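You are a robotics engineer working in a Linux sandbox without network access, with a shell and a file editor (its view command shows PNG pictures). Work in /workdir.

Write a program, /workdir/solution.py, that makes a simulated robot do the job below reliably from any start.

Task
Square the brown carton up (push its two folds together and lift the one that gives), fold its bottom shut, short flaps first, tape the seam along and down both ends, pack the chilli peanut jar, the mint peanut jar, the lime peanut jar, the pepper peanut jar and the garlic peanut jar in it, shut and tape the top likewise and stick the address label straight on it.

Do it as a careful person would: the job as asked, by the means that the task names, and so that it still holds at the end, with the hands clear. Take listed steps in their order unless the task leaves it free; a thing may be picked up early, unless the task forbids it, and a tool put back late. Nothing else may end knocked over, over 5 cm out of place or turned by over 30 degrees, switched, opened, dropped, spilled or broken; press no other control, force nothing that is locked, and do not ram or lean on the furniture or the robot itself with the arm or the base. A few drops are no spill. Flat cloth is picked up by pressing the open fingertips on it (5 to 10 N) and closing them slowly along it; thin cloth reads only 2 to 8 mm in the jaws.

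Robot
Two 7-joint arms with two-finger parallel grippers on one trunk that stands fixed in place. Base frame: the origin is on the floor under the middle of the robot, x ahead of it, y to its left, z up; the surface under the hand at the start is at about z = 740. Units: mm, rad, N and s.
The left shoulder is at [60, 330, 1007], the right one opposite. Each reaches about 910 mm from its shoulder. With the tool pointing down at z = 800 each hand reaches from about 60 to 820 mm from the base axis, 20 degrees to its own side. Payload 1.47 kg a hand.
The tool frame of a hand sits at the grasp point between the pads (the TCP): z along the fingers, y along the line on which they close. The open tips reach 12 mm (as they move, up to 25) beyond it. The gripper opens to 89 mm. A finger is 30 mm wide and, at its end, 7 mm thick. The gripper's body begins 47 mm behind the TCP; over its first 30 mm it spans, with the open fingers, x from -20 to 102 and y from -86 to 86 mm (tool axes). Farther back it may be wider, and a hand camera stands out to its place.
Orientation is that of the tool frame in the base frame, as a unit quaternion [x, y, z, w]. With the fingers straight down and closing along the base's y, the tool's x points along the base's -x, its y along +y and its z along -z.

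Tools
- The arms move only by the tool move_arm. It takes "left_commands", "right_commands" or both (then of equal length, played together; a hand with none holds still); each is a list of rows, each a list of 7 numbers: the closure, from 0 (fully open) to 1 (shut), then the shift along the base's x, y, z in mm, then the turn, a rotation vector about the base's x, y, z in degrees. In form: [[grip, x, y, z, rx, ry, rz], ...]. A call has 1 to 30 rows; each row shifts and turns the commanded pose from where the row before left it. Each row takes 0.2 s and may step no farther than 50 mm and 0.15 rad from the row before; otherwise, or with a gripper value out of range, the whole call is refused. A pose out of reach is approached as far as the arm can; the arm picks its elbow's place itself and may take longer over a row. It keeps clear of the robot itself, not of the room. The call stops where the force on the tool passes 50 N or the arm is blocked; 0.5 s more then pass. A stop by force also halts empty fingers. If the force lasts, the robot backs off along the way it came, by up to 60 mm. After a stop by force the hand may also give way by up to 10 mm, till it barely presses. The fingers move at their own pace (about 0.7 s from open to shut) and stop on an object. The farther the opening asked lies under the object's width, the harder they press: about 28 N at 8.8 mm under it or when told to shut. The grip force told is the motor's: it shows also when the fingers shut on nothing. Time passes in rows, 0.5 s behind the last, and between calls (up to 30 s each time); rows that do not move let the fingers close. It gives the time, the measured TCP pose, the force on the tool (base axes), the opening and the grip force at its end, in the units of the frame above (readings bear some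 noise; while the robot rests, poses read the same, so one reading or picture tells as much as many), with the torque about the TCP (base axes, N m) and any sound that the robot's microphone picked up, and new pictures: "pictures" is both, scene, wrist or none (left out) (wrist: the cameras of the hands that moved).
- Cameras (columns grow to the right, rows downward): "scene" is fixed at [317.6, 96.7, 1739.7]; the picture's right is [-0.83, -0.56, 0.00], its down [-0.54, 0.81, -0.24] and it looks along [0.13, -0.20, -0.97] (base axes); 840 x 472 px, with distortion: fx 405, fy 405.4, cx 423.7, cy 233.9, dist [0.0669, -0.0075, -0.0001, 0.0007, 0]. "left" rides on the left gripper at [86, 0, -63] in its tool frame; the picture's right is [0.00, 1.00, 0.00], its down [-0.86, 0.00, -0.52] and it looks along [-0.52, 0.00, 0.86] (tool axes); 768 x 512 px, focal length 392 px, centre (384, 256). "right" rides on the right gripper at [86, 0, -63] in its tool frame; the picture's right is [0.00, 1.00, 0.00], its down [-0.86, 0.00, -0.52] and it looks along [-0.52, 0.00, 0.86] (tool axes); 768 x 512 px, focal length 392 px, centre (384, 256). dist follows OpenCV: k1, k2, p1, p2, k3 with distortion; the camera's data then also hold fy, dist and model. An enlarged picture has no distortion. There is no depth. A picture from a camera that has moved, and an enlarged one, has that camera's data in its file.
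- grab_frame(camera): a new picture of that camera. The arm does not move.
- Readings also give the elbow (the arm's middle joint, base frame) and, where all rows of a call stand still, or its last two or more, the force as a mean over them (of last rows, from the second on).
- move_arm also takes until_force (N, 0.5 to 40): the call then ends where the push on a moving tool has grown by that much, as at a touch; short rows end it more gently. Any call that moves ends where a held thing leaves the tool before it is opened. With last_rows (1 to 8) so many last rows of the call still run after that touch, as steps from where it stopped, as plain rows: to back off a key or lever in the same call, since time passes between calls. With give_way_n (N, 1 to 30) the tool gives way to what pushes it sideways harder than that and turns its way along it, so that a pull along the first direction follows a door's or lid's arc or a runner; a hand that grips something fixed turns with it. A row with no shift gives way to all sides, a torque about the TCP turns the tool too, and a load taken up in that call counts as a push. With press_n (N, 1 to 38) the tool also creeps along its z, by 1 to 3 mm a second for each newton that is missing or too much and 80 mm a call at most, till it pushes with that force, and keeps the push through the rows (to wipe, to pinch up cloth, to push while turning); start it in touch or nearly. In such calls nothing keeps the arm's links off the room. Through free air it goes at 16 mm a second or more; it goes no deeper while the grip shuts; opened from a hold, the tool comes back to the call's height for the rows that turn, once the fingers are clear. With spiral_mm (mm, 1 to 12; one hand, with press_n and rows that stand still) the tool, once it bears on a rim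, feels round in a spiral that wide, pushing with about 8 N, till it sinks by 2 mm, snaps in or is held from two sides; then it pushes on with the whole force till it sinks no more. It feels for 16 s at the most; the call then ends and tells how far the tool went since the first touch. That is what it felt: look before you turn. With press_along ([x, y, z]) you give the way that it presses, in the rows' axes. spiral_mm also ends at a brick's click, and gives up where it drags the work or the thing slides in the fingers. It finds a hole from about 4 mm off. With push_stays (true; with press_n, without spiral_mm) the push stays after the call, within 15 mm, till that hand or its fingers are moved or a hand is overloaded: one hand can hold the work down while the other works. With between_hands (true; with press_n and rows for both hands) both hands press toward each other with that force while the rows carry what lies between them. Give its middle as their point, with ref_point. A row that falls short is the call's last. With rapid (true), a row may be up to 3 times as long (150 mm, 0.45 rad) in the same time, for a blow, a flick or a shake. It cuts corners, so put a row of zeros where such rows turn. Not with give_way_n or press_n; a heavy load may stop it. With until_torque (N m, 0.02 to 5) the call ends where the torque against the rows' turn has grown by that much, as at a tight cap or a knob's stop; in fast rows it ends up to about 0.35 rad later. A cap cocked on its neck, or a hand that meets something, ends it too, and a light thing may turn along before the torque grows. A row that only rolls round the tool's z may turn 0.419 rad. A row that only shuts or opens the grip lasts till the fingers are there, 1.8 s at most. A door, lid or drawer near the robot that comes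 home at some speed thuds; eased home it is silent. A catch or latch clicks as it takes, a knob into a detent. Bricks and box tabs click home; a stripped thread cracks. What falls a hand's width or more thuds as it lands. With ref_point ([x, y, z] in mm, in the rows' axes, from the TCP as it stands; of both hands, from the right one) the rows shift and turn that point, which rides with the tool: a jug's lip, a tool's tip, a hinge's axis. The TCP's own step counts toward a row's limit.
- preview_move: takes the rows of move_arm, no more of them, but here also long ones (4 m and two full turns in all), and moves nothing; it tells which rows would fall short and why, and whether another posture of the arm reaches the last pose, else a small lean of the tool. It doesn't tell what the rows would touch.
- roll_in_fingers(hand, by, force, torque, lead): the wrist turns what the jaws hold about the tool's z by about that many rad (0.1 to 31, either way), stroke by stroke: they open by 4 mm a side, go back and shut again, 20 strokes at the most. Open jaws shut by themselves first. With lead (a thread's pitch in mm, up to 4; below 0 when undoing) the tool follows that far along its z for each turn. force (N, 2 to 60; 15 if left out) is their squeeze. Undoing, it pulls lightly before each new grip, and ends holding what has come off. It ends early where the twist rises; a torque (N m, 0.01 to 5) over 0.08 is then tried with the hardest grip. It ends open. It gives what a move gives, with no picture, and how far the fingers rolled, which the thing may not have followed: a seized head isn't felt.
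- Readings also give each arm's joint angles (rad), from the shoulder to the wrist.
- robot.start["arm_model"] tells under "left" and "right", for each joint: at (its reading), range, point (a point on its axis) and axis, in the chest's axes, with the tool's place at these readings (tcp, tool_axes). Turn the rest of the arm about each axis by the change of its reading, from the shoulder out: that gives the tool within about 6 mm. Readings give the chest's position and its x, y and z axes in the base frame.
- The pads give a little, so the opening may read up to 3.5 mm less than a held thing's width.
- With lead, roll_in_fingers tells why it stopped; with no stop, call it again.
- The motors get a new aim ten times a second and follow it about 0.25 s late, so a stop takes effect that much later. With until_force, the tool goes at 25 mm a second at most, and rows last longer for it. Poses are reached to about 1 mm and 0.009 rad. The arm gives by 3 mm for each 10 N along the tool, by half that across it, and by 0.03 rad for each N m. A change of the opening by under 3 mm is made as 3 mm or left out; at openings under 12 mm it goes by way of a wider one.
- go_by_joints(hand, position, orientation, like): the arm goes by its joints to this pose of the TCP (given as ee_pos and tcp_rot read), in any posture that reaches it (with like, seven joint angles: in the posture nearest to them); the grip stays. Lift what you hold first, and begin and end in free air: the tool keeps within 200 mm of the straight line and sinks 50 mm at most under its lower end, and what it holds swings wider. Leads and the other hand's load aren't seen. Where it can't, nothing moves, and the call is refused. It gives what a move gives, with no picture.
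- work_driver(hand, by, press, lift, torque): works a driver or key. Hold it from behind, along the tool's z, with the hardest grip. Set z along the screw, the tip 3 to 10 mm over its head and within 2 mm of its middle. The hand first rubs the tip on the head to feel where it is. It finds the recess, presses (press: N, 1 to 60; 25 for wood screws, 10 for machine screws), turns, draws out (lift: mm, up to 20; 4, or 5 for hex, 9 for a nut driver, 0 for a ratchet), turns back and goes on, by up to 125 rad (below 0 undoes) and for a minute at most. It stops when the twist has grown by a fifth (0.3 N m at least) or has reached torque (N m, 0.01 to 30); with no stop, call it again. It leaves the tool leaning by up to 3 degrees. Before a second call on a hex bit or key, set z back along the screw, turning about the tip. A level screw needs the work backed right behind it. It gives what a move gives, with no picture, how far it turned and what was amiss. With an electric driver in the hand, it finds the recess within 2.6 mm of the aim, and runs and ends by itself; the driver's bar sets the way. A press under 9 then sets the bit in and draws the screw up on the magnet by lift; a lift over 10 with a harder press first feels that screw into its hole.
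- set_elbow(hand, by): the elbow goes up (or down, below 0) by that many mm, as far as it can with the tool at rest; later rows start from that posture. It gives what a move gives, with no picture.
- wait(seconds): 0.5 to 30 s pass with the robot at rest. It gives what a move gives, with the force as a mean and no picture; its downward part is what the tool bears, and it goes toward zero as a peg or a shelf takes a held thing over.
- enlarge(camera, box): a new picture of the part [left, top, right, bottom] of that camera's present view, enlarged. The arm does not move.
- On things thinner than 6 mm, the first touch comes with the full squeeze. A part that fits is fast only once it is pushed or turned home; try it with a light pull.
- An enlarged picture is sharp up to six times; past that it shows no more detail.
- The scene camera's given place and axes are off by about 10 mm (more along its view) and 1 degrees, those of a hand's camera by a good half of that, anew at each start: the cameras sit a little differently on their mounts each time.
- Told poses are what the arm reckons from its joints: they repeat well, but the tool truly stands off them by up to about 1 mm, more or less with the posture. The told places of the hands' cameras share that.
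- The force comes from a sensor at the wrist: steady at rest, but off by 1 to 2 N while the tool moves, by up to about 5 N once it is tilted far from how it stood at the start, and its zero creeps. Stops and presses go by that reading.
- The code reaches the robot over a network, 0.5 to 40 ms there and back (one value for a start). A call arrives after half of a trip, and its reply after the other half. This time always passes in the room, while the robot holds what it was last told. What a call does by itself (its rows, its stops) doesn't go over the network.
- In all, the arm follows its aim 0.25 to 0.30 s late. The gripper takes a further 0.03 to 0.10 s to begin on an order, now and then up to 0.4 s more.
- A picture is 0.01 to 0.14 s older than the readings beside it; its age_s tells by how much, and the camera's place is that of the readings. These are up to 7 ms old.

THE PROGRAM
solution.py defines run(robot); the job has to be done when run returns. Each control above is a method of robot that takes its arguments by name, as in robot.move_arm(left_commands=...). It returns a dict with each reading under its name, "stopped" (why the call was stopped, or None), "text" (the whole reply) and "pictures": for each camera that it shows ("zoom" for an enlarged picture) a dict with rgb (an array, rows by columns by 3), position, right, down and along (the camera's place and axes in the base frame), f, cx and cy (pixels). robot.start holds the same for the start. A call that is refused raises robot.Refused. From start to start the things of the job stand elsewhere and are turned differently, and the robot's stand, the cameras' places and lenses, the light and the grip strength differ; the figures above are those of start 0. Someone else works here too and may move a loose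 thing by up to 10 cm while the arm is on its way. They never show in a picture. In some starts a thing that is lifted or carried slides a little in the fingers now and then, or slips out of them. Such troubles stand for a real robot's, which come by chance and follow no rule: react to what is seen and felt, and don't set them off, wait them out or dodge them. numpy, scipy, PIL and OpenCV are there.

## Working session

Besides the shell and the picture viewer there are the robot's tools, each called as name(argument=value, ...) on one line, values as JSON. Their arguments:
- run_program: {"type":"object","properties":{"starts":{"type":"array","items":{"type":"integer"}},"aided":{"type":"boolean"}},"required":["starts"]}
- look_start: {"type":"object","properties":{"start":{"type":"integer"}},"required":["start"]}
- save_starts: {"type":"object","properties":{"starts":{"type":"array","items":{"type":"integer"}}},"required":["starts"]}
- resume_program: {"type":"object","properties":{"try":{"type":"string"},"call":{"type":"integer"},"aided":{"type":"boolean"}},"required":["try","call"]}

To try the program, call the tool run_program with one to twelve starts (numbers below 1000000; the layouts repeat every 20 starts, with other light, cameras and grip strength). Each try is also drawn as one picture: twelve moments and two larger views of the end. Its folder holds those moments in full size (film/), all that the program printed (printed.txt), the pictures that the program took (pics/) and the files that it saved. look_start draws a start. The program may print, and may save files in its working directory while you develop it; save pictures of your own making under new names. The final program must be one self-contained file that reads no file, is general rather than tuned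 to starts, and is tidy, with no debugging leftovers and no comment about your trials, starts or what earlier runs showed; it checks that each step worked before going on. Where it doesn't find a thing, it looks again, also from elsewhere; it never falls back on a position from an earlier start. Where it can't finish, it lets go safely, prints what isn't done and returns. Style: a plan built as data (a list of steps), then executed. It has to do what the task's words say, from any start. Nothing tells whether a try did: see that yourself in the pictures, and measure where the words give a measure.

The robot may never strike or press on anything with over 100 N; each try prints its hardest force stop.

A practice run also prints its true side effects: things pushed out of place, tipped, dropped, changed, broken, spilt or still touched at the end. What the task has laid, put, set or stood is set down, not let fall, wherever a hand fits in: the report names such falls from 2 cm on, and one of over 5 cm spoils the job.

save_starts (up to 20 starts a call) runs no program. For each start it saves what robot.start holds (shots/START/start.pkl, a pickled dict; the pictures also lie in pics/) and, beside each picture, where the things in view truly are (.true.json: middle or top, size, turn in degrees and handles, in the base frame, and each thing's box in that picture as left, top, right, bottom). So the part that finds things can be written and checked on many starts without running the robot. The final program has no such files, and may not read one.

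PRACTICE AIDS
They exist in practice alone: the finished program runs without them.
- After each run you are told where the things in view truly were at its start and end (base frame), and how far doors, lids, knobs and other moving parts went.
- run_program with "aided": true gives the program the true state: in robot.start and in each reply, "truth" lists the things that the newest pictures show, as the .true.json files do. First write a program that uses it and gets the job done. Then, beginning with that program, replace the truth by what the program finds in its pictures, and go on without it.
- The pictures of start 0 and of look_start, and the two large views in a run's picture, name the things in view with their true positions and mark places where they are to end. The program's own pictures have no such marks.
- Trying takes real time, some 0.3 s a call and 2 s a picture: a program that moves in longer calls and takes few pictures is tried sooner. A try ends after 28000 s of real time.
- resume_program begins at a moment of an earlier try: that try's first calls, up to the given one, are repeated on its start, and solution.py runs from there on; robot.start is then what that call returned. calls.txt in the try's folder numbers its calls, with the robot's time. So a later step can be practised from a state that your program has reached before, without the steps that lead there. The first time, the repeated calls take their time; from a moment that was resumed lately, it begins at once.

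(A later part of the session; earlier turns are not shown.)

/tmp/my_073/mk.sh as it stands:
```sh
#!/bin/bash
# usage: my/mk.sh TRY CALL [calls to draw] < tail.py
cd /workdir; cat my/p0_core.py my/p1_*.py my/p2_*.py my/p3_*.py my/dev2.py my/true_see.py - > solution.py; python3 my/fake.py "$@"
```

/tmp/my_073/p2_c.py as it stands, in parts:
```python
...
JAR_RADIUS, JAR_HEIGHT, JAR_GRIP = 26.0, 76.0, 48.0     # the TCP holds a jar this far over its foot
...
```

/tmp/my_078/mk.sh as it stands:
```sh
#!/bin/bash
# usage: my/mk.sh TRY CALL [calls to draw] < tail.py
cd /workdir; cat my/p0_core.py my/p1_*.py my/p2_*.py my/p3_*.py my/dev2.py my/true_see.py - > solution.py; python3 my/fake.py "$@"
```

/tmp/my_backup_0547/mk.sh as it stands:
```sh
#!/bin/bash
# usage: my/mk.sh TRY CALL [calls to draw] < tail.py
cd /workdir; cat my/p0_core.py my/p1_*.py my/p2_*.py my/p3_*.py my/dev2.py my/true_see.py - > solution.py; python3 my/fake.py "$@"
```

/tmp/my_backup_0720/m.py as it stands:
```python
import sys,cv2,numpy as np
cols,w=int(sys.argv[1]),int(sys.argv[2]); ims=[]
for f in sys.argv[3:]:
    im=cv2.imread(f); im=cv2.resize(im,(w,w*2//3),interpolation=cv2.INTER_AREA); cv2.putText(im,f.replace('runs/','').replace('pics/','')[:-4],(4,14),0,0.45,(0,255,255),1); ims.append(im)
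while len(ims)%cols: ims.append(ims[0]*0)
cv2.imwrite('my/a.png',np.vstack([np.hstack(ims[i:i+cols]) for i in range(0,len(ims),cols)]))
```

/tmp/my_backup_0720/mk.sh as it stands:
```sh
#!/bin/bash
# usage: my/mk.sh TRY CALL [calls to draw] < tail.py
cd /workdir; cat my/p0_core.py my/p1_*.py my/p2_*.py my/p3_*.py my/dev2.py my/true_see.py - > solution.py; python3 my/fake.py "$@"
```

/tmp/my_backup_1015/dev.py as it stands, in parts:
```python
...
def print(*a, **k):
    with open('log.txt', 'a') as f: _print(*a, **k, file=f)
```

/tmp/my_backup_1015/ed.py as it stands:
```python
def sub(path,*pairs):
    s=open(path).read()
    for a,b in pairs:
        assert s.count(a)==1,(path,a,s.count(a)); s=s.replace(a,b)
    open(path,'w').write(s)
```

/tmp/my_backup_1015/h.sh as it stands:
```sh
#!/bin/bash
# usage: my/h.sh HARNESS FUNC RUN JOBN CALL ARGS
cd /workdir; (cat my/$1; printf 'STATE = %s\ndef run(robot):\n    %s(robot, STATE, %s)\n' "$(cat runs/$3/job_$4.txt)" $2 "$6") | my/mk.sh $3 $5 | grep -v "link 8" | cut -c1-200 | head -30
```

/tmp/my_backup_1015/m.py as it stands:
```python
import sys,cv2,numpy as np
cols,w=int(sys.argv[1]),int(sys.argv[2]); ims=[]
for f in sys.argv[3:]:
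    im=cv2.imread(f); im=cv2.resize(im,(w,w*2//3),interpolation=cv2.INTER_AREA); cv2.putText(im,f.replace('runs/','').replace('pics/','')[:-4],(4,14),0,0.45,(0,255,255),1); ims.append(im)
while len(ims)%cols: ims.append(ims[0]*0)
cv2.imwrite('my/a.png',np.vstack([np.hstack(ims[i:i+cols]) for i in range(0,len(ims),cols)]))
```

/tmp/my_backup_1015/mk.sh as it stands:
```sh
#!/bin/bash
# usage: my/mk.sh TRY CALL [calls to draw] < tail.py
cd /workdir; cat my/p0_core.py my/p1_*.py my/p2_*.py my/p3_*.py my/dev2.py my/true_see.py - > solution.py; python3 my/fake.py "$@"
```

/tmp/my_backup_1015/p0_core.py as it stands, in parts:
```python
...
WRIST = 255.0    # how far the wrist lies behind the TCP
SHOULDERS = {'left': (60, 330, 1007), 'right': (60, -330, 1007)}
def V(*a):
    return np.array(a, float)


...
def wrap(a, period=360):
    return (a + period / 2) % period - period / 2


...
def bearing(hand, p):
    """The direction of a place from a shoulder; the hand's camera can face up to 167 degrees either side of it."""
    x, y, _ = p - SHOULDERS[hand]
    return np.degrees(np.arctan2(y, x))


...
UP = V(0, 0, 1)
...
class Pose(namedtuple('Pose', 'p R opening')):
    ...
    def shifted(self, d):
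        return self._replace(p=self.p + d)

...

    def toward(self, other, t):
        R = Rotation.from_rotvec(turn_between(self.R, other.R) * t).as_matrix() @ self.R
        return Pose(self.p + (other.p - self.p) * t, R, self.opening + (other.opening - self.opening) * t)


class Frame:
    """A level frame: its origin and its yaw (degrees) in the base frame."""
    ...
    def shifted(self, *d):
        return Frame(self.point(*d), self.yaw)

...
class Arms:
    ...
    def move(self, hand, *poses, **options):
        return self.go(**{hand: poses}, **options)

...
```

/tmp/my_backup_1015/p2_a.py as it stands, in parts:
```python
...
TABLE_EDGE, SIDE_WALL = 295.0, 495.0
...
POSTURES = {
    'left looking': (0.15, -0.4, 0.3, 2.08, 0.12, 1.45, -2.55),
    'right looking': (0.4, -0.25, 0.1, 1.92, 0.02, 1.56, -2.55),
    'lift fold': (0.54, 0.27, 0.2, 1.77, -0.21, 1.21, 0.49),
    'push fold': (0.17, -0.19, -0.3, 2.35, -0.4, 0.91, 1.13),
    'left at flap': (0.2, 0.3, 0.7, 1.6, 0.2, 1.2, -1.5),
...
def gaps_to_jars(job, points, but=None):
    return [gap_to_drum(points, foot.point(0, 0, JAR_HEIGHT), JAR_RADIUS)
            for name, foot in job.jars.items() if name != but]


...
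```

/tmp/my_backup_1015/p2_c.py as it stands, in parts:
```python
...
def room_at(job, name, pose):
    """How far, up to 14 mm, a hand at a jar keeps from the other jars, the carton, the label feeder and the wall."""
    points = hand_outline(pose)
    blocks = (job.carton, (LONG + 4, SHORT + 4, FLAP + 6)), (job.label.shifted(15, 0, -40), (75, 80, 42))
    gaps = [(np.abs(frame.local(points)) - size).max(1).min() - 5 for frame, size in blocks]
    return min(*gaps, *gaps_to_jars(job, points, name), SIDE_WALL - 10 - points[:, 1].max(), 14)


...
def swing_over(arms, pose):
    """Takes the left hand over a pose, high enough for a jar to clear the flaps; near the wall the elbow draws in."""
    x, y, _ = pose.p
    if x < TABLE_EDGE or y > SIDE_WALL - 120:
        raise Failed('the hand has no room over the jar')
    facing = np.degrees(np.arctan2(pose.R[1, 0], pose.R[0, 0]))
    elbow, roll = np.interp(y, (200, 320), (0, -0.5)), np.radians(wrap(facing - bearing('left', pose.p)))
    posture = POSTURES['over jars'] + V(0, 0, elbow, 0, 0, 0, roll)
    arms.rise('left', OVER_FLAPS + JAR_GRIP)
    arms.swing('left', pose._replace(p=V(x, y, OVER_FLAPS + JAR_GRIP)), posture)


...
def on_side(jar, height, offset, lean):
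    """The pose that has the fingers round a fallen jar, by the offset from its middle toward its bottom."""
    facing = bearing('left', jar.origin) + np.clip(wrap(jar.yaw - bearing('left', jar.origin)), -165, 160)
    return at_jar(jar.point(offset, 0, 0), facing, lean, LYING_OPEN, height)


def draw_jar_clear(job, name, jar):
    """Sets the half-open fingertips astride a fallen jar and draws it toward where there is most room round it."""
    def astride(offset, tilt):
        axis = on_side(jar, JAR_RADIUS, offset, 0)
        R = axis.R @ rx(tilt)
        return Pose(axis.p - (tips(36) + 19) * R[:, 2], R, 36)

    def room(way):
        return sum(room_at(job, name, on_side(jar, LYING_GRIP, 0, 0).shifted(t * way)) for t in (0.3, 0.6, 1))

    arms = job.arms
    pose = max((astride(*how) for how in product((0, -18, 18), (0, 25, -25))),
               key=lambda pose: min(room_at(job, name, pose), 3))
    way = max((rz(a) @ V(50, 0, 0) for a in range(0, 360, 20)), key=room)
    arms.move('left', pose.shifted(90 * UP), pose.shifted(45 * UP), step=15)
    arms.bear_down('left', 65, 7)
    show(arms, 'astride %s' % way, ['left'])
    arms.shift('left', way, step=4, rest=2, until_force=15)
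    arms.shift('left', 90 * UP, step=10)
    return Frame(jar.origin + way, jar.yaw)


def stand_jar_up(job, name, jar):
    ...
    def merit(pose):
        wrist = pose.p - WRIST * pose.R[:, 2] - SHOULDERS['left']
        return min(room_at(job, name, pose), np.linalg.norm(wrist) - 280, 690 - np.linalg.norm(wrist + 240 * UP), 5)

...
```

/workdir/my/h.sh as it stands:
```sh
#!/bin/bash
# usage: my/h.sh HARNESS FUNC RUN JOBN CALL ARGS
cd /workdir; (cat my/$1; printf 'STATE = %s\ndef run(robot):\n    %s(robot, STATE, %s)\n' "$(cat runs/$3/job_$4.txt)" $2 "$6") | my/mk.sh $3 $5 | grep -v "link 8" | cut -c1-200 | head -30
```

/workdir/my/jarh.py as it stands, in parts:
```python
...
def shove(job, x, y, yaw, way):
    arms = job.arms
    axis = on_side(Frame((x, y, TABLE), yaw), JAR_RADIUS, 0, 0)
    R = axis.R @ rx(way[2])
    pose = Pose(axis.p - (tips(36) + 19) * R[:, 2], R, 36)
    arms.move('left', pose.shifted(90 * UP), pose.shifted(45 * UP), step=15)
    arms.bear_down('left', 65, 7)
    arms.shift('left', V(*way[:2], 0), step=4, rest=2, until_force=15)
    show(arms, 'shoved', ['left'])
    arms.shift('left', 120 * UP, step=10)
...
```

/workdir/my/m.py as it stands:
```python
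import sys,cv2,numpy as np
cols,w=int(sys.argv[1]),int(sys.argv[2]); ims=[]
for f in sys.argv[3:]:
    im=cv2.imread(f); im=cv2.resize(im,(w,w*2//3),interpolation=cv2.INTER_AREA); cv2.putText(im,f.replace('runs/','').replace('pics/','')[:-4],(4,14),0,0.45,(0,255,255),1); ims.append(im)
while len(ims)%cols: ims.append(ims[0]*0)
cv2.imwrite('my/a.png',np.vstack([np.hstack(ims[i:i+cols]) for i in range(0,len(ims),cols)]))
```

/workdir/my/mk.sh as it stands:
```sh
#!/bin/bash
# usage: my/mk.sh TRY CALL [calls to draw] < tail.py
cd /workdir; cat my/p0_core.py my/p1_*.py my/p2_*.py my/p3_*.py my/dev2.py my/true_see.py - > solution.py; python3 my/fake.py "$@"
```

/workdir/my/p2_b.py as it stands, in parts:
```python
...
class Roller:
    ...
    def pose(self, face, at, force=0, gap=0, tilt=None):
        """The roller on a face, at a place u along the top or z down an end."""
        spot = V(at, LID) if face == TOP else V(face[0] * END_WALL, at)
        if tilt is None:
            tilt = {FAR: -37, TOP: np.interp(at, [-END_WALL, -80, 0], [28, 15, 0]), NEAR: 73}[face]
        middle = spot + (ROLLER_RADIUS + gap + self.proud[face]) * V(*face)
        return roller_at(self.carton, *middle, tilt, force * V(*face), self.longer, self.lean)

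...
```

```bash
cd /workdir && python3 - <<'EOF'
exec(open('/workdir/my/ed.py').read())
sub('my/p0_core.py',
("""    def toward(self, other, t):
        R = Rotation""","""    def wrist(self):
        return self.p - WRIST * self.R[:, 2]

    def toward(self, other, t):
        R = Rotation"""))
sub('my/p2_c.py',
("""    elbow, roll = np.interp(y, (200, 320), (0, -0.5)), np.radians(wrap(facing - bearing('left', pose.p)))
    posture = POSTURES['over jars'] + V(0, 0, elbow, 0, 0, 0, roll)
""","""    elbow = np.interp(max(y, pose.wrist()[1]), (200, 320), (0, -0.5))
    posture = POSTURES['over jars'] + V(0, 0, elbow, 0, 0, 0, np.radians(wrap(facing - bearing('left', pose.p))))
"""),
("wrist = pose.p - WRIST * pose.R[:, 2] - SHOULDERS['left']","wrist = pose.wrist() - SHOULDERS['left']"),
("    arms.move('left', pose.shifted(90 * UP), pose.shifted(45 * UP), step=15)\n","    swing_over(arms, pose.shifted(way))\n    arms.move('left', pose.shifted(90 * UP), pose.shifted(45 * UP), step=15)\n"),
("product((0, -18, 18), (0, 25, -25))","product((0, -18, 18), (0, 12, -12, 24, -24))"),
("    return min(*gaps, *gaps_to_jars(job, points, name), SIDE_WALL - 10 - points[:, 1].max(), 14)",
 "    gaps += [SIDE_WALL - 10 - points[:, 1].max(), SIDE_WALL - 110 - pose.wrist()[1]]\n    return min(*gaps, *gaps_to_jars(job, points, name), 14)"))
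EOF
P="[(500,200,0),(656,189,18),(645,170,-130),(690,180,0),(690,180,180),(620,150,60),(600,110,90),(600,110,-90),(660,185,-160),(480,25,20),(480,25,-160),(380,10,20),(700,195,90),(700,195,-90)]"
(cat my/jarh.py; printf 'STATE = %s\ndef run(robot):\n    drydraw(robot, STATE, %s)\n' "$(cat runs/093_start208/job_300.txt)" "$P") | my/mk.sh 093_start208 300 | grep -v "link 8" | grep -v "row 0$" | cut -c1-150 | head -60
```

```text
--- 500 200 0 at 0
--- 656 189 18 at 34
--- 645 170 -130 at 80
--- 690 180 0 at 126
call 133: left stretched 0.66 row 4 [ 708.  180. 1018.]
--- 690 180 180 at 172
call 180 swing left: wall 2
call 181: left limit 0.0 j7 row 0; left wall -4.0 link 3 row 11
call 191 swing left: wall -13
call 199 swing left: wall 13
--- 620 150 60 at 218
--- 600 110 90 at 280
--- 600 110 -90 at 342
--- 660 185 -160 at 404
call 413: left limit 0.01 j7 row 11
call 423 swing left: wall 6
--- 480 25 20 at 450
--- 480 25 -160 at 496
--- 380 10 20 at 542
--- 700 195 90 at 588
call 599 swing left: wall 0
call 604: left wall 5.0 link 4 row 4
--- 700 195 -90 at 618
call 645: left wall 11.0 link 3 row 12
dry ok 648 calls 1141 s {'left': array([-0.2,  0.3,  0.2,  1.9, -0. ,  1.2,  0.2]), 'right': array([-0.1, -0.3,  0. ,  2.2,  0.1,  1.1, -0.5])}
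```

```bash
cd /workdir && python3 - <<'EOF'
exec(open('/workdir/my/ed.py').read())
sub('my/p2_c.py',("axis = on_side(jar, JAR_RADIUS, offset, 0)","axis = on_side(Frame(jar.origin, wrap(jar.yaw, 180)), JAR_RADIUS, offset, 0)"))
EOF
P="[(500,200,0),(645,170,-130),(690,180,180),(600,110,-90),(660,185,-160),(480,25,-160)]"
(cat my/jarh.py; printf 'STATE = %s\ndef run(robot):\n    drydraw(robot, STATE, %s)\n' "$(cat runs/093_start208/job_300.txt)" "$P") | my/mk.sh 093_start208 300 | grep -v "link 8" | grep -v "row 0$" | cut -c1-150 | head -30; my/h.sh jarh.py feedertest 093_start208 300 300 "(630, 262, 20, (20, -80, -12))"
```

```text
--- 500 200 0 at 0
--- 645 170 -130 at 34
--- 690 180 180 at 80
call 107 swing left: wall 13
--- 600 110 -90 at 126
--- 660 185 -160 at 188
--- 480 25 -160 at 234
dry ok 280 calls 492 s {'left': array([-0. ,  0.3,  0.1,  1.9,  0. ,  1.2,  0.2]), 'right': array([-0.1, -0.3,  0. ,  2.2,  0.1,  1.1, -0.5])}
call 9: left wall 7.0 link 3 row 5
call 10: left wall 6.0 link 3 row 0
call 12: left wall 3.0 link 3 row 11
call 13: left wall 3.0 link 3 row 0
call 14: left wall 4.0 link 3 row 0
call 25: left jump -0.76 row 14
dry ok 62 calls 98 s {'left': array([ 0.7,  0.6,  0.5,  1.1, -0.1,  1.5,  1.4]), 'right': array([-0.1, -0.3,  0. ,  2.2,  0.1,  1.1, -0.5])}
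```

resume_program(try="093_start208", call=300, aided=true)

```text
start 208: the program ran to its end; ended at 812 s after 147 calls; force stops 0; side effects: none; picture: runs/113_start208/film.png
truly, at the start (base frame, mm): brown carton middle [444.0, -131.0, 742.0], turned -84.0 degrees; chilli peanut jar middle [347.0, 170.0, 788.0], turned -102.0 degrees; brown carton inside top [399.0, -135.0, 838.0], turned -84.0 degrees; mint peanut jar middle [389.0, 76.0, 788.0], turned -93.0 degrees; lime peanut jar middle [439.0, 166.0, 788.0], turned -84.0 degrees; pepper peanut jar middle [481.0, 72.0, 788.0], turned -102.0 degrees; garlic peanut jar middle [531.0, 162.0, 788.0], turned -93.0 degrees; address label middle [673.0, 81.0, 815.0], turned -96.0 degrees; brown carton left wall middle [442.0, -111.0, 749.0], turned to 2.0 degrees (shut 90.0, open 0.0); brown carton left bottom flap middle [347.0, -120.0, 749.0], turned to 0.0 degrees (shut 90.0, open 0.0); brown carton front bottom flap middle [345.0, -141.0, 742.0], turned to 0.0 degrees (shut 90.0, open 0.0); brown carton left top flap middle [536.0, -102.0, 749.0], turned to 0.0 degrees (shut 90.0, open 0.0); brown carton front top flap middle [542.0, -122.0, 742.0], turned to 0.0 degrees (shut 90.0, open 0.0); brown carton back wall middle [462.0, -320.0, 752.0], turned to 178.0 degrees (shut 90.0, open 0.0); brown carton back bottom flap middle [364.0, -330.0, 752.0], turned to 0.0 degrees (shut 90.0, open 0.0); brown carton back top flap middle [561.0, -310.0, 752.0], turned to 0.0 degrees (shut 90.0, open 0.0)
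truly, at the end (base frame, mm): brown carton middle [347.0, -176.0, 792.0], turned 110.0 degrees; chilli peanut jar middle [465.0, -212.0, 785.0], turned -111.0 degrees; mint peanut jar middle [440.0, -140.0, 785.0], turned -141.0 degrees; lime peanut jar middle [422.0, -81.0, 785.0], turned 33.0 degrees; pepper peanut jar middle [507.0, -151.0, 785.0], turned -30.0 degrees; garlic peanut jar middle [400.0, -187.0, 785.0], turned -99.0 degrees; address label middle [673.0, 81.0, 815.0], turned -96.0 degrees; brown carton front top flap middle [348.0, -175.0, 891.0], turned to 1.2 degrees (shut 90.0, open 0.0); brown carton left top flap middle [476.0, -250.0, 887.0], turned to 0.0 degrees (shut 90.0, open 0.0); brown carton back top flap middle [526.0, -105.0, 891.0], turned to 1.3 degrees (shut 90.0, open 0.0); brown carton right top flap middle [397.0, -30.0, 887.0], turned to -0.6 degrees (shut 90.0, open 0.0); brown carton left wall middle [476.0, -250.0, 792.0], turned to 88.0 degrees (shut 90.0, open 0.0); brown carton back wall middle [527.0, -105.0, 792.0], turned to 92.0 degrees (shut 90.0, open 0.0); brown carton right wall middle [398.0, -30.0, 792.0], turned to 88.0 degrees (shut 90.0, open 0.0); brown carton front bottom flap middle [392.0, -159.0, 742.0], turned to 90.1 degrees (shut 90.0, open 0.0); brown carton left bottom flap middle [459.0, -205.0, 745.0], turned to 89.8 degrees (shut 90.0, open 0.0)
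truly, parts that move: brown carton left wall turns from 90 (shut) to 0 (open) degrees: 2 at the start, 2 to 88 on the way, 88 at the end; brown carton left bottom flap turns from 90 (shut) to 0 (open) degrees: 0 at the start, 0 to 89.8 on the way, 89.8 at the end; brown carton front bottom flap turns from 90 (shut) to 0 (open) degrees: 0 at the start, 0 to 90.1 on the way, 90.1 at the end; brown carton left top flap turns from 90 (shut) to 0 (open) degrees: 0 at the start, 0 to 0 on the way, 0 at the end; brown carton front top flap turns from 90 (shut) to 0 (open) degrees: 0 at the start, 0 to 1.2 on the way, 1.2 at the end; brown carton back wall turns from 90 (shut) to 0 (open) degrees: 178 at the start, 92 to 178 on the way, 92 at the end; brown carton back bottom flap turns from 90 (shut) to 0 (open) degrees: 0 at the start, 0 to 90.1 on the way, 90.1 at the end; brown carton back top flap turns from 90 (shut) to 0 (open) degrees: 0 at the start, 0 to 1.3 on the way, 1.3 at the end
```

```bash
cd /workdir && sed -n '/shoved/,$p' runs/113_start208/log.txt | grep -v "see garlic jar.*fit 0.[0-3]" | sed "s/, 'tilt.*//" | cut -c1-170 | head -70
```

```text
[38] shoved l p[649.  190.8 805.6] F[-0.4  1.9  5.1] w36.4
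TRUE {'name': 'garlic peanut jar', 'centre': [653.0, 184.0, 766.0], 'size': [52.0, 52.0, 76.0], 'yaw': -70.0
   facing garlic 26 14
      truly {'centre': [653.0, 184.0, 766.0], 'yaw': -70.0
[57] see fallen garlic jar [646.1 179.1 745. ] 20.9 fit 0.87 moved 167 err [-6.9 -4.9  0. ] 20.9 8.5s
      truly {'centre': [653.0, 184.0, 766.0], 'yaw': -70.0
[57] see fallen garlic jar [666.4 177.6 745. ] -69.2 fit 0.46 moved 247 err [13.4 -6.4  0. ] -69.2 7.6s
   grip (33.0, 18, 0) -26.893537838148134
      truly {'centre': [653.0, 184.0, 766.0], 'yaw': -70.0
[61] see fallen garlic jar [658.3 185.6 745. ] 17.5 fit 0.66 moved 14 err [ 5.5 -0.4  0. ] -3.4 0.5s
   grip (41.0, 18, 0) -20.368820055793734
      truly {'centre': [653.0, 184.0, 766.0], 'yaw': -70.0
[66] see fallen garlic jar [657.9 185.4 745. ] 17.7 fit 0.65 moved 0 err [ 5.1 -0.2  0. ] 0.3 0.5s
   [71 move_arm] stopped in row 20 (left hand): touch
[75] astride [ 8.7 49.2  0. ] l p[671.2 206.7 803.1] F[-1.4  0.4  7.4] w36.4
   grip (41.0, 0, 0) 5
      truly {'centre': [669.0, 207.0, 766.0], 'yaw': -71.0
[82] see fallen garlic jar [673.5 208.8 745. ] 18.3 fit 0.68 moved 27 err [4.9 0.3 0. ] 0.5 0.7s
   grip (41.0, 18, 15) -6.2643504474019664
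      truly {'centre': [669.0, 207.0, 766.0], 'yaw': -71.0
[87] see fallen garlic jar [673.1 207.6 745. ] 18.2 fit 0.73 moved 1 err [ 4.1 -0.7  0. ] -0.1 0.7s
   [92 move_arm] stopped in row 20 (left hand): touch
[95] astride [ 8.7 49.2  0. ] l p[673.8 207.6 807.1] F[-1.3  0.3  6.4] w36.4
   grip (33.0, 0, 0) 5
      truly {'centre': [677.0, 255.0, 766.0], 'yaw': -72.0
[102] see fallen garlic jar [682.1 256.2 745. ] 18.0 fit 0.68 moved 1 err [ 5.2 -0.5  0. ] -0.2 0.7s
[105] lifted 18.6 l p[682.5 255.4 798.3] F[ 0. -0. -1.] w51.2
   [110 move_arm] stopped in row 11 (left hand): touch
[110] touch l p[600.7 335.7 778.2] F[0.  0.1 0.5] w51.2
      truly {'centre': [596.0, 333.0, 766.0], 'yaw': -55.0
[115] see fallen garlic jar [597.6 332.3 740. ] 35.6 fit 0.81 moved 4 err [ 0.9 -1.5  0. ] 0.6 0.7s
[119] lifted 18.4 l p[595.  330.1 793.1] F[ 0.1  0.2 -1.2] w51.5
   [123 move_arm] stopped in row 10 (left hand): touch
[123] touch l p[549.9 299.9 788.4] F[ 0.  -0.2  1. ] w51.2
   facing garlic 26 14
[131] see garlic jar [544. 300. 740.] 8.0 fit 0.80 moved 6 err [ 1.  -0.1  0. ] 0.0 0.0s
[132] see garlic jar [544. 300. 740.] 8.0 fit 0.80 moved 0 err [ 1.  -0.1  0. ] 0.0 0.0s
[135] lifted 18.2 l p[543.9 300.7 808.1] F[-0.1 -0.  -1.3] w51.2
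[138] see carton [ 435.8 -138.8  838. ] -68.7 fit 0.82 moved 3 err [-2.  -0.5  0. ] 1.3 0.3s
[139] see carton [ 433.9 -136.4  838. ] -68.8 fit 0.77 moved 6 err [-4.9 -1.5  0. ] 1.2 0.4s
   [143 move_arm] stopped in row 13 (left hand): touch
[143] touch l p[ 400.6 -186.6  795.1] F[ 0.1 -0.2  0.8] w51.2
[147] see garlic jar [ 399.6 -186.8  748. ] -71.0 fit 0.84 moved 1 err [-0.4 -0.3  1. ] 0.0 0.0s
== 16 pack the garlic peanut jar 147 t 812 [0.69, 0.62, 0.38, 1.06, -0.03, 1.54, 1.35] [-0.14, -0.31, 0.01, 2.18, 0.07, 1.14, -0.51]
```

```bash
cd /workdir && grep "^== \(7\|8\|21\|22\) " runs/093_*/log.txt | cut -c1-90
```

```text
runs/093_start15/log.txt:== 7 put the tape gun back 157 t 310 [-0.32, 0.33, 0.74, 1.5, 0.4
runs/093_start15/log.txt:== 8 check the tape on its bottom 163 t 314 [0.57, 0.02, 0.34, 1.
runs/093_start208/log.txt:== 7 put the tape gun back 155 t 311 [-0.33, 0.31, 0.73, 1.53, 0
runs/093_start208/log.txt:== 8 check the tape on its bottom 161 t 316 [0.52, 0.03, 0.4, 1.
runs/093_start236/log.txt:== 7 put the tape gun back 153 t 309 [-0.34, 0.24, 0.72, 1.6, 0.
runs/093_start236/log.txt:== 8 check the tape on its bottom 159 t 314 [0.56, 0.04, 0.38, 1
runs/093_start236/log.txt:== 7 put the tape gun back 403 t 753 [-0.24, 0.34, 0.61, 1.72, 0
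runs/093_start236/log.txt:== 22 check the tape on its top 409 t 758 [0.54, 0.07, 0.37, 1.9
runs/093_start237/log.txt:== 7 put the tape gun back 153 t 308 [-0.3, 0.33, 0.71, 1.49, 0.
runs/093_start237/log.txt:== 8 check the tape on its bottom 159 t 312 [0.46, 0.02, 0.44, 1
runs/093_start255/log.txt:== 7 put the tape gun back 153 t 308 [-0.32, 0.33, 0.74, 1.5, 0.
runs/093_start255/log.txt:== 8 check the tape on its bottom 159 t 312 [0.56, 0.02, 0.35, 1
runs/093_start256/log.txt:== 7 put the tape gun back 154 t 307 [-0.31, 0.3, 0.69, 1.53, 0.
runs/093_start256/log.txt:== 8 check the tape on its bottom 160 t 311 [0.53, 0.03, 0.38, 1
runs/093_start256/log.txt:== 7 put the tape gun back 387 t 739 [-0.26, 0.33, 0.62, 1.74, 0
runs/093_start256/log.txt:== 22 check the tape on its top 393 t 744 [0.53, 0.07, 0.37, 1.9
runs/093_start6/log.txt:== 7 put the tape gun back 154 t 306 [-0.33, 0.3, 0.71, 1.54, 0.49
runs/093_start6/log.txt:== 8 check the tape on its bottom 160 t 310 [0.52, 0.04, 0.39, 1.7
runs/093_start6/log.txt:== 7 put the tape gun back 391 t 737 [-0.26, 0.33, 0.63, 1.74, 0.4
runs/093_start6/log.txt:== 22 check the tape on its top 397 t 742 [0.52, 0.06, 0.39, 1.99,
```

```bash
cd /workdir && echo "FORCE_ENDS = [False, True, False, True]" | my/mk.sh 15 0 | grep -v "link 8" | grep -v "pair\|row 0$" | cut -c1-170
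```

```text
call 1 swing left: wall 6
call 165 swing left: sink 8
call 231 swing left: sink 17
call 265 swing left: line -5
call 266 swing right: sink 17
call 461: right self 12.55 row 12
call 462: right self 4.56 row 5
call 464: right self 13.88 row 2
call 478 swing left: sink 10
call 527: right self 12.55 row 12
call 528: right self 4.56 row 5
call 530: right self 13.88 row 2
call 544 swing left: sink 16
dry ok 596 calls 984 s {'left': array([-0. , -0. ,  0.4,  2.6, -0.9, -0.4,  2.2]), 'right': array([ 0.2, -0. ,  0.1,  2. , -0. ,  1.2,  1. ])}
```

run_program(starts=[237,243], aided=true)

```text
start 237: the program ran to its end; ended at 1108 s after 579 calls; force stops 0; side effects: none; picture: runs/114_start237/film.png
truly, at the start (base frame, mm): brown carton middle [475.0, -125.0, 742.0], turned -90.0 degrees; chilli peanut jar middle [373.0, 166.0, 788.0], turned -99.0 degrees; brown carton inside top [430.0, -125.0, 838.0], turned -90.0 degrees; mint peanut jar middle [419.0, 74.0, 788.0], turned -90.0 degrees; lime peanut jar middle [465.0, 166.0, 788.0], turned -81.0 degrees; pepper peanut jar middle [511.0, 74.0, 788.0], turned -99.0 degrees; garlic peanut jar middle [557.0, 166.0, 788.0], turned -90.0 degrees; address label middle [669.0, 85.0, 815.0], turned -90.0 degrees; jar board middle [465.0, 120.0, 745.0], turned -90.0 degrees; brown carton left bottom flap middle [380.0, -105.0, 749.0], turned to 0.0 degrees (shut 90.0, open 0.0); brown carton front bottom flap middle [376.0, -125.0, 742.0], turned to 0.0 degrees (shut 90.0, open 0.0); brown carton left wall middle [475.0, -105.0, 749.0], turned to 2.0 degrees (shut 90.0, open 0.0); brown carton back bottom flap middle [376.0, -315.0, 752.0], turned to 0.0 degrees (shut 90.0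, open 0.0); brown carton back wall middle [475.0, -315.0, 752.0], turned to 178.0 degrees (shut 90.0, open 0.0); brown carton left top flap middle [570.0, -105.0, 749.0], turned to 0.0 degrees (shut 90.0, open 0.0); label feeder middle [695.0, 85.0, 777.0], turned -90.0 degrees
truly, at the end (base frame, mm): brown carton middle [451.0, -223.0, 792.0], turned 138.0 degrees; address label middle [483.0, -183.0, 845.0], turned -133.0 degrees; brown carton front top flap middle [483.0, -187.0, 843.0], turned to 90.1 degrees (shut 90.0, open 0.0); brown carton left top flap middle [564.0, -196.0, 839.0], turned to 89.9 degrees (shut 90.0, open 0.0); brown carton back top flap middle [544.0, -111.0, 843.0], turned to 90.1 degrees (shut 90.0, open 0.0); brown carton right top flap middle [464.0, -102.0, 839.0], turned to 89.9 degrees (shut 90.0, open 0.0); brown carton right wall middle [427.0, -70.0, 792.0], turned to 88.1 degrees (shut 90.0, open 0.0); brown carton left wall middle [600.0, -227.0, 792.0], turned to 88.1 degrees (shut 90.0, open 0.0); brown carton back wall middle [576.0, -75.0, 792.0], turned to 91.9 degrees (shut 90.0, open 0.0); jar board middle [465.0, 120.0, 745.0], turned -90.0 degrees; label feeder middle [695.0, 85.0, 777.0], turned -90.0 degrees; leaflet middle [845.0, -220.0, 873.0], turned -90.0 degrees; red tape gun middle [508.0, -538.0, 769.0], turned 0.0 degrees
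truly, parts that move: brown carton left bottom flap turns from 90 (shut) to 0 (open) degrees: 0 at the start, 0 to 90 on the way, 89.8 at the end; brown carton front bottom flap turns from 90 (shut) to 0 (open) degrees: 0 at the start, -8.4 to 90.3 on the way, 90 at the end; brown carton left wall turns from 90 (shut) to 0 (open) degrees: 2 at the start, 2 to 128.5 on the way, 88.1 at the end; brown carton back bottom flap turns from 90 (shut) to 0 (open) degrees: 0 at the start, -7.9 to 90.3 on the way, 90 at the end; brown carton back wall turns from 90 (shut) to 0 (open) degrees: 178 at the start, 51.5 to 178 on the way, 91.9 at the end; brown carton left top flap turns from 90 (shut) to 0 (open) degrees: 0 at the start, -0.2 to 91 on the way, 89.9 at the end; brown carton front top flap turns from 90 (shut) to 0 (open) degrees: 0 at the start, -0.6 to 90.3 on the way, 90.1 at the end; brown carton back top flap turns from 90 (shut) to 0 (open) degrees: 0 at the start, 0 to 90.3 on the way, 90.1 at the end

start 243: the program ran to its end; ended at 1052 s after 542 calls; force stops 0; side effects: none; picture: runs/114_start243/film.png
truly, at the start (base frame, mm): brown carton middle [448.0, -146.0, 742.0], turned -100.0 degrees; chilli peanut jar middle [373.0, 166.0, 788.0], turned -99.0 degrees; brown carton inside top [404.0, -138.0, 838.0], turned -100.0 degrees; mint peanut jar middle [419.0, 74.0, 788.0], turned -90.0 degrees; lime peanut jar middle [465.0, 166.0, 788.0], turned -81.0 degrees; pepper peanut jar middle [511.0, 74.0, 788.0], turned -99.0 degrees; garlic peanut jar middle [557.0, 166.0, 788.0], turned -90.0 degrees; address label middle [683.0, 87.0, 815.0], turned -87.0 degrees; brown carton left wall middle [452.0, -127.0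, 749.0], turned to 2.0 degrees (shut 90.0, open 0.0); brown carton left bottom flap middle [358.0, -110.0, 749.0], turned to 0.0 degrees (shut 90.0, open 0.0); brown carton front bottom flap middle [351.0, -129.0, 742.0], turned to 0.0 degrees (shut 90.0, open 0.0); brown carton left top flap middle [545.0, -144.0, 749.0], turned to 0.0 degrees (shut 90.0, open 0.0); brown carton back wall middle [414.0, -333.0, 752.0], turned to 178.0 degrees (shut 90.0, open 0.0); brown carton front top flap middle [545.0, -164.0, 742.0], turned to 0.0 degrees (shut 90.0, open 0.0); brown carton back bottom flap middle [317.0, -315.0, 752.0], turned to 0.0 degrees (shut 90.0, open 0.0); brown carton back top flap middle [511.0, -351.0, 752.0], turned to 0.0 degrees (shut 90.0, open 0.0)
truly, at the end (base frame, mm): brown carton middle [448.0, -222.0, 792.0], turned 137.0 degrees; address label middle [683.0, 87.0, 815.0], turned -87.0 degrees; brown carton right top flap middle [462.0, -101.0, 839.0], turned to 90.0 degrees (shut 90.0, open 0.0); brown carton right wall middle [425.0, -69.0, 792.0], turned to 88.0 degrees (shut 90.0, open 0.0); brown carton back top flap middle [542.0, -110.0, 843.0], turned to 90.2 degrees (shut 90.0, open 0.0); brown carton front top flap middle [481.0, -186.0, 843.0], turned to 90.2 degrees (shut 90.0, open 0.0); red tape gun middle [496.0, -543.0, 769.0], turned -14.0 degrees; jar board middle [465.0, 120.0, 745.0], turned -90.0 degrees; brown carton back wall middle [575.0, -75.0, 792.0], turned to 92.0 degrees (shut 90.0, open 0.0); brown carton left top flap middle [561.0, -196.0, 839.0], turned to 90.0 degrees (shut 90.0, open 0.0)
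truly, parts that move: brown carton left wall turns from 90 (shut) to 0 (open) degrees: 2 at the start, 2 to 128 on the way, 88 at the end; brown carton left bottom flap turns from 90 (shut) to 0 (open) degrees: 0 at the start, -0.3 to 90 on the way, 89.8 at the end; brown carton front bottom flap turns from 90 (shut) to 0 (open) degrees: 0 at the start, -4.6 to 90.3 on the way, 90 at the end; brown carton left top flap turns from 90 (shut) to 0 (open) degrees: 0 at the start, 0 to 90.4 on the way, 90 at the end; brown carton back wall turns from 90 (shut) to 0 (open) degrees: 178 at the start, 52 to 178 on the way, 92 at the end; brown carton front top flap turns from 90 (shut) to 0 (open) degrees: 0 at the start, -0.9 to 90.3 on the way, 90.2 at the end; brown carton back bottom flap turns from 90 (shut) to 0 (open) degrees: 0 at the start, -4.3 to 90.3 on the way, 90 at the end; brown carton back top flap turns from 90 (shut) to 0 (open) degrees: 0 at the start, 0 to 90.3 on the way, 90.2 at the end
```

```bash
cd /workdir && for r in 237 243; do echo == $r; grep -n "FAILED\|Trying\|strip\|does not\|Stopped\|Not done\|leg \|leant\|packed" runs/114_start$r/log.txt | cut -c1-200; done; tail -32 runs/114_start243/log.txt | cut -c1-210
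```

```text
== 237
100:The tape does not reach down both ends.
139:   leg -118.6 [0.05000000074505806, -0.15000000596046448, -0.6299999952316284] [-0.009999999776482582, -0.009999999776482582, 0.009999999776482582]
140:   leg 118.6 [0.10000000149011612, -0.07999999821186066, -0.4099999964237213] [0.07999999821186066, 0.07999999821186066, 0.10000000149011612]
273:The tape does not reach down both ends.
310:   leg -118.6 [0.03999999910593033, -0.15000000596046448, -0.5299999713897705] [0.0, 0.019999999552965164, 0.019999999552965164]
311:   leg 118.6 [0.09000000357627869, -0.07999999821186066, -0.3799999952316284] [0.03999999910593033, 0.05000000074505806, 0.07999999821186066]
335:The carton is packed, taped and labelled.
== 243
99:The tape does not reach down both ends.
138:   leg -118.6 [0.029999999329447746, -0.1599999964237213, -0.6000000238418579] [0.05000000074505806, 0.07000000029802322, 0.07000000029802322]
139:   leg 118.6 [0.11999999731779099, -0.03999999910593033, -0.3199999928474426] [0.1599999964237213, 0.17000000178813934, 0.18000000715255737]
277:The tape does not reach down both ends.
289:The strip does not lie in one piece along the seam.
299:The strip does not lie in one piece along the seam.
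309:The strip does not lie in one piece along the seam.
319:The strip does not lie in one piece along the seam.
320:FAILED check the tape on its top | the seam cannot be taped
324:Stopped: the seam cannot be taped.
328:Not done: check the tape on its top; peel the address label off its feeder; stick it on the carton; rub it down.
   [504 move_arm] heard: rip
[504] at -3 felt 5.8 longer 4.5 [-2.8  0.   0. ] [ 5.8  0.3 -1.1] 22.4 left [-10.4   0.2  20.5]
The strip does not lie in one piece along the seam.
   [507 move_arm] heard: snap
[509] see roller [ 513.9 -150.6  873. ] -42.6 fit 0.97 moved 1  0.2s
   roller 0.97 aside -1.3 longer -0.3
   [512 move_arm] heard: rip
[512] at -44 felt 7.1 longer 4.1 [-3.  0.  0.] [7.1 0.3 0.8] 22.4 left [-9.9  0.1 20.3]
   [513 move_arm] heard: snap, rip
[513] at -25 felt 5.4 longer 4.1 [-1.7  0.   0. ] [ 5.4  0.3 -0.3] 22.4 left [-9.6  0.1 20.2]
   [514 move_arm] heard: rip
[514] at -3 felt 5.6 longer 4.1 [-2.5  0.   0. ] [ 5.6  0.1 -0.6] 22.7 left [-9.7  0.1 20.2]
The strip does not lie in one piece along the seam.
   [517 move_arm] heard: snap
[519] see roller [ 512.  -149.7  873. ] -42.6 fit 0.95 moved 2  0.2s
   roller 0.95 aside -0.5 longer 0.8
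   [522 move_arm] heard: rip, snap, rip
[522] at -44 felt 6.3 longer 4.9 [-2.9  0.   0. ] [6.3 0.6 0.4] 22.4 left [-9.3  0.1 20.1]
   [523 move_arm] heard: snap, rip
[523] at -25 felt 5.5 longer 4.9 [-2.6  0.   0. ] [ 5.5  0.2 -0.6] 22.7 left [-9.2  0.  20. ]
   [524 move_arm] heard: rip
[524] at -3 felt 5.6 longer 4.9 [-3.2  0.   0. ] [ 5.6  0.2 -0.5] 22.7 left [-9.2  0.2 20.1]
The strip does not lie in one piece along the seam.
FAILED check the tape on its top | the seam cannot be taped
[526]  l p[ 460.7 -101.   868.2] F[-6.4  6.1 19.7] w0.0 r p[ 614.3 -240.4 1059.7] F[0. 0. 0.] w22.1
   q [0.66, 0.35, 0.18, 1.99, -0.15, 0.55, -1.38] [1.63, -0.99, -1.38, 2.19, -0.72, 0.48, -0.32]
   [529] carton [448, -222, 792] yaw 137 tilt 90  Bt=90 Ft=90 Lt=90 Rt=90 Bw=92 Rw=88
Stopped: the seam cannot be taped.
   [532 move_arm] heard: snap
[534] gun down r p[ 440.3 -548.2  771.5] F[-0.7  0.1  2.8] w22.1
[537] see tape gun [ 398.9 -536.8  769. ] -14.4 fit 0.89 moved 1 err [-2.3  0.6  0. ] -0.4 1.3s
Not done: check the tape on its top; peel the address label off its feeder; stick it on the carton; rub it down.
```

```bash
cd /workdir && sed -n '236,252p;277,300p' runs/114_start243/log.txt | cut -c1-150; echo; grep -c "" runs/114_start243/states.jsonl; grep -l "heard: snap, rip\|rip, snap" runs/*/log.txt
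```

```text
   seam [-0.   0.5  3.5] 0.25 0.371
== 18 fold its top shut 413 t 782 [0.51, 0.36, 0.33, 1.98, -0.26, 0.55, -1.32] [-0.09, -0.32, -0.09, 2.31, 0.48, 1.11, 1.9]
[417] see tape gun [ 398.4 -534.7  769. ] -14.8 fit 0.89 moved 1 err [-2.8  0.6  0. ] -0.8 1.3s
[421] gun r p[ 441.8 -546.   840. ] F[-0.2  0.1 -4.5] w22.1
== 5 take the tape gun 423 t 806 [0.51, 0.36, 0.33, 1.98, -0.26, 0.55, -1.32] [1.94, -1.28, -1.53, 1.55, -0.39, 0.92, -0.47]
[426] see roller [ 515.2 -149.6  873. ] -42.8 fit 0.98 moved 1  0.2s
   roller 0.98 aside 1.1 longer 0.4
   [429 move_arm] heard: rip
[429] at -44 felt 5.6 longer 3.4 [-2.  0.  0.] [5.6 0.  0.6] 22.4 left [-9.7  1.8 20.7]
   [430 move_arm] heard: rip
[430] at -25 felt 5.0 longer 3.4 [-2.5  0.   0. ] [ 5.  -0.1 -0.6] 22.4 left [-9.6  1.8 20.7]
   [431 move_arm] heard: rip
[431] at -3 felt 5.6 longer 3.4 [-3.6  0.   0. ] [ 5.6  0.  -0.4] 22.4 left [-9.7  1.9 20.9]
   [432 move_arm] heard: rip
[434] at 107 felt 6.9 longer 3.4 [-4.1  0.   0. ] [0.4 0.7 6.9] 22.1 left [-8.7  1.9 20. ]
   [435 move_arm] heard: rip
[435] at 80 felt 7.1 longer 4.6 [-4.1  0.   0. ] [0.8 0.1 7.1] 22.1 left [-8.8  1.8 20.2]
The tape does not reach down both ends.
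[475] see tape gun [ 397.8 -534.4  769. ] -15.1 fit 0.89 moved 1 err [-3.2 -0.2  0. ] -0.1 1.2s
[479] gun r p[ 442.1 -546.   840.2] F[-0.3  0.1 -4.1] w22.1
[488] see roller [ 514.  -149.6  873. ] -42.6 fit 0.98 moved 0  0.2s
   roller 0.98 aside 0.0 longer 0.0
   [491 move_arm] heard: rip, snap, rip
[491] at -44 felt 6.4 longer 3.0 [-2.  0.  0.] [6.4 0.6 0.6] 22.4 left [-9.2  0.2 18.6]
   [492 move_arm] heard: snap, rip
[492] at -25 felt 5.8 longer 3.0 [-1.5  0.   0. ] [ 5.8  0.3 -0.2] 22.4 left [-9.4  0.2 18.7]
   [493 move_arm] heard: rip
[493] at -3 felt 5.6 longer 3.0 [-1.7  0.   0. ] [ 5.6  0.2 -0.1] 22.4 left [-9.3  0.1 18.7]
   [494 move_arm] heard: rip
The strip does not lie in one piece along the seam.
   [497 move_arm] heard: snap
[499] see roller [ 509.9 -150.4  873. ] -42.6 fit 0.93 moved 4  0.4s
   roller 0.93 aside -1.6 longer 1.5
   [502 move_arm] heard: rip, snap, rip
[502] at -44 felt 6.8 longer 4.5 [-2.2  0.   0. ] [6.8 0.6 0. ] 22.4 left [-10.4   0.2  20.5]
   [503 move_arm] heard: snap, rip
[503] at -25 felt 4.8 longer 4.5 [-1.3  0.   0. ] [ 4.8 -0.  -0.9] 22.4 left [-10.3   0.   20.5]
   [504 move_arm] heard: rip
[504] at -3 felt 5.8 longer 4.5 [-2.8  0.   0. ] [ 5.8  0.3 -1.1] 22.4 left [-10.4   0.2  20.5]
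The strip does not lie in one piece along the seam.
   [507 move_arm] heard: snap

541
runs/052_start15/log.txt
runs/053_start15/log.txt
runs/056_start15/log.txt
runs/072_start48/log.txt
runs/073_start43/log.txt
runs/073_start46/log.txt
runs/079_start25/log.txt
runs/084_start33/log.txt
runs/114_start243/log.txt
```

```bash
cd /workdir && for f in runs/07[2-9]*/log.txt runs/08*/log.txt runs/09*/log.txt runs/114*/log.txt; do python3 - $f <<'EOF'
import sys,re
L=open(sys.argv[1]).read().splitlines()
out=[]
for i,l in enumerate(L):
    m=re.match(r'\[(\d+)\] at (-4[0-4]|-4[6-9]) felt ([\d.]+) longer ([-\d.]+) \[\s*([-\d.]+)',l)
    if m and float(m.group(3))>4.2:
        nxt=' '.join(L[i-1:i+4])
        rl=[x for x in L[:i] if 'roller 0' in x or 'roller 1' in x][-1].split()
        out.append('%s f%s L%s p%s %s'%(m.group(2),m.group(3),m.group(4),m.group(5),'SNAP' if 'snap' in nxt else ''))
if out: print(sys.argv[1][5:-8],' | '.join(out))
EOF
done; python3 my/m.py 3 560 runs/114_start243/film/0[89]*.png runs/114_start243/film/10*.png $(ls runs/114_start243/pics/*.png | tail -9) ; ls runs/114_start243/film
```

```text
072_start40 -44 f6.1 L4.6 p-2. 
072_start44 -44 f6.5 L3.1 p-2. 
072_start46 -44 f6.0 L3.9 p-2. 
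072_start47 -44 f5.5 L2.0 p-4.3 
072_start48 -44 f8.0 L1.7 p-2. SNAP | -44 f7.7 L1.7 p-1. SNAP | -44 f5.9 L1.3 p1.6 SNAP
073_start11 -44 f4.8 L4.7 p-2. 
073_start14 -44 f6.6 L4.5 p-2. 
073_start30 -44 f5.7 L5.0 p-2. 
073_start33 -44 f7.5 L2.8 p-2. 
073_start43 -44 f8.2 L1.8 p-2. SNAP | -44 f5.8 L4.1 p0.3 
073_start45 -44 f7.1 L2.3 p-2. 
073_start46 -44 f8.3 L6.9 p-2. SNAP | -44 f6.4 L9.9 p-0.1 
073_start50 -44 f5.1 L4.1 p-2. 
073_start9 -44 f5.4 L3.9 p-4.4 
079_start16 -44 f6.4 L3.3 p-2. 
079_start22 -44 f6.3 L3.9 p-2. 
079_start24 -44 f4.4 L3.8 p-2. 
079_start25 -44 f5.6 L2.9 p-2. SNAP | -44 f4.9 L7.1 p-2.7 
079_start26 -44 f6.2 L1.4 p-2. 
079_start28 -44 f5.2 L5.0 p-5.3 
079_start29 -44 f4.9 L1.9 p-2. 
079_start34 -44 f4.6 L3.9 p-2. 
079_start41 -44 f7.3 L3.9 p-2. 
084_start19 -44 f4.6 L3.9 p-2. 
084_start21 -44 f8.0 L5.2 p-2. 
084_start23 -44 f5.0 L2.6 p-2. 
084_start25 -44 f4.9 L2.7 p-2. 
084_start31 -44 f4.6 L2.9 p-2. 
084_start33 -44 f7.4 L3.8 p-2. SNAP | -44 f5.4 L10.9 p-0.1 
084_start40 -44 f7.5 L3.1 p-2. 
084_start44 -44 f4.9 L4.2 p-2. 
084_start47 -44 f5.6 L4.0 p-4.7 
084_start49 -44 f5.5 L6.0 p-2. 
093_start236 -44 f5.3 L3.6 p-2. 
093_start256 -44 f5.4 L4.5 p-2. 
093_start6 -44 f7.1 L2.1 p-2. 
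114_start237 -44 f6.7 L3.8 p-2.  | -44 f5.4 L5.5 p-2. 
114_start243 -44 f5.6 L3.4 p-2.  | -44 f6.4 L3.0 p-2. SNAP | -44 f6.8 L4.5 p-2.2 SNAP | -44 f7.1 L4.1 p-3. SNAP | -44 f6.3 L4.9 p-2.9 SNAP
00_0s.png
01_50s.png
02_87s.png
03_123s.png
04_172s.png
05_252s.png
06_361s.png
07_504s.png
08_693s.png
09_810s.png
10_951s.png
11_1052s.png
```

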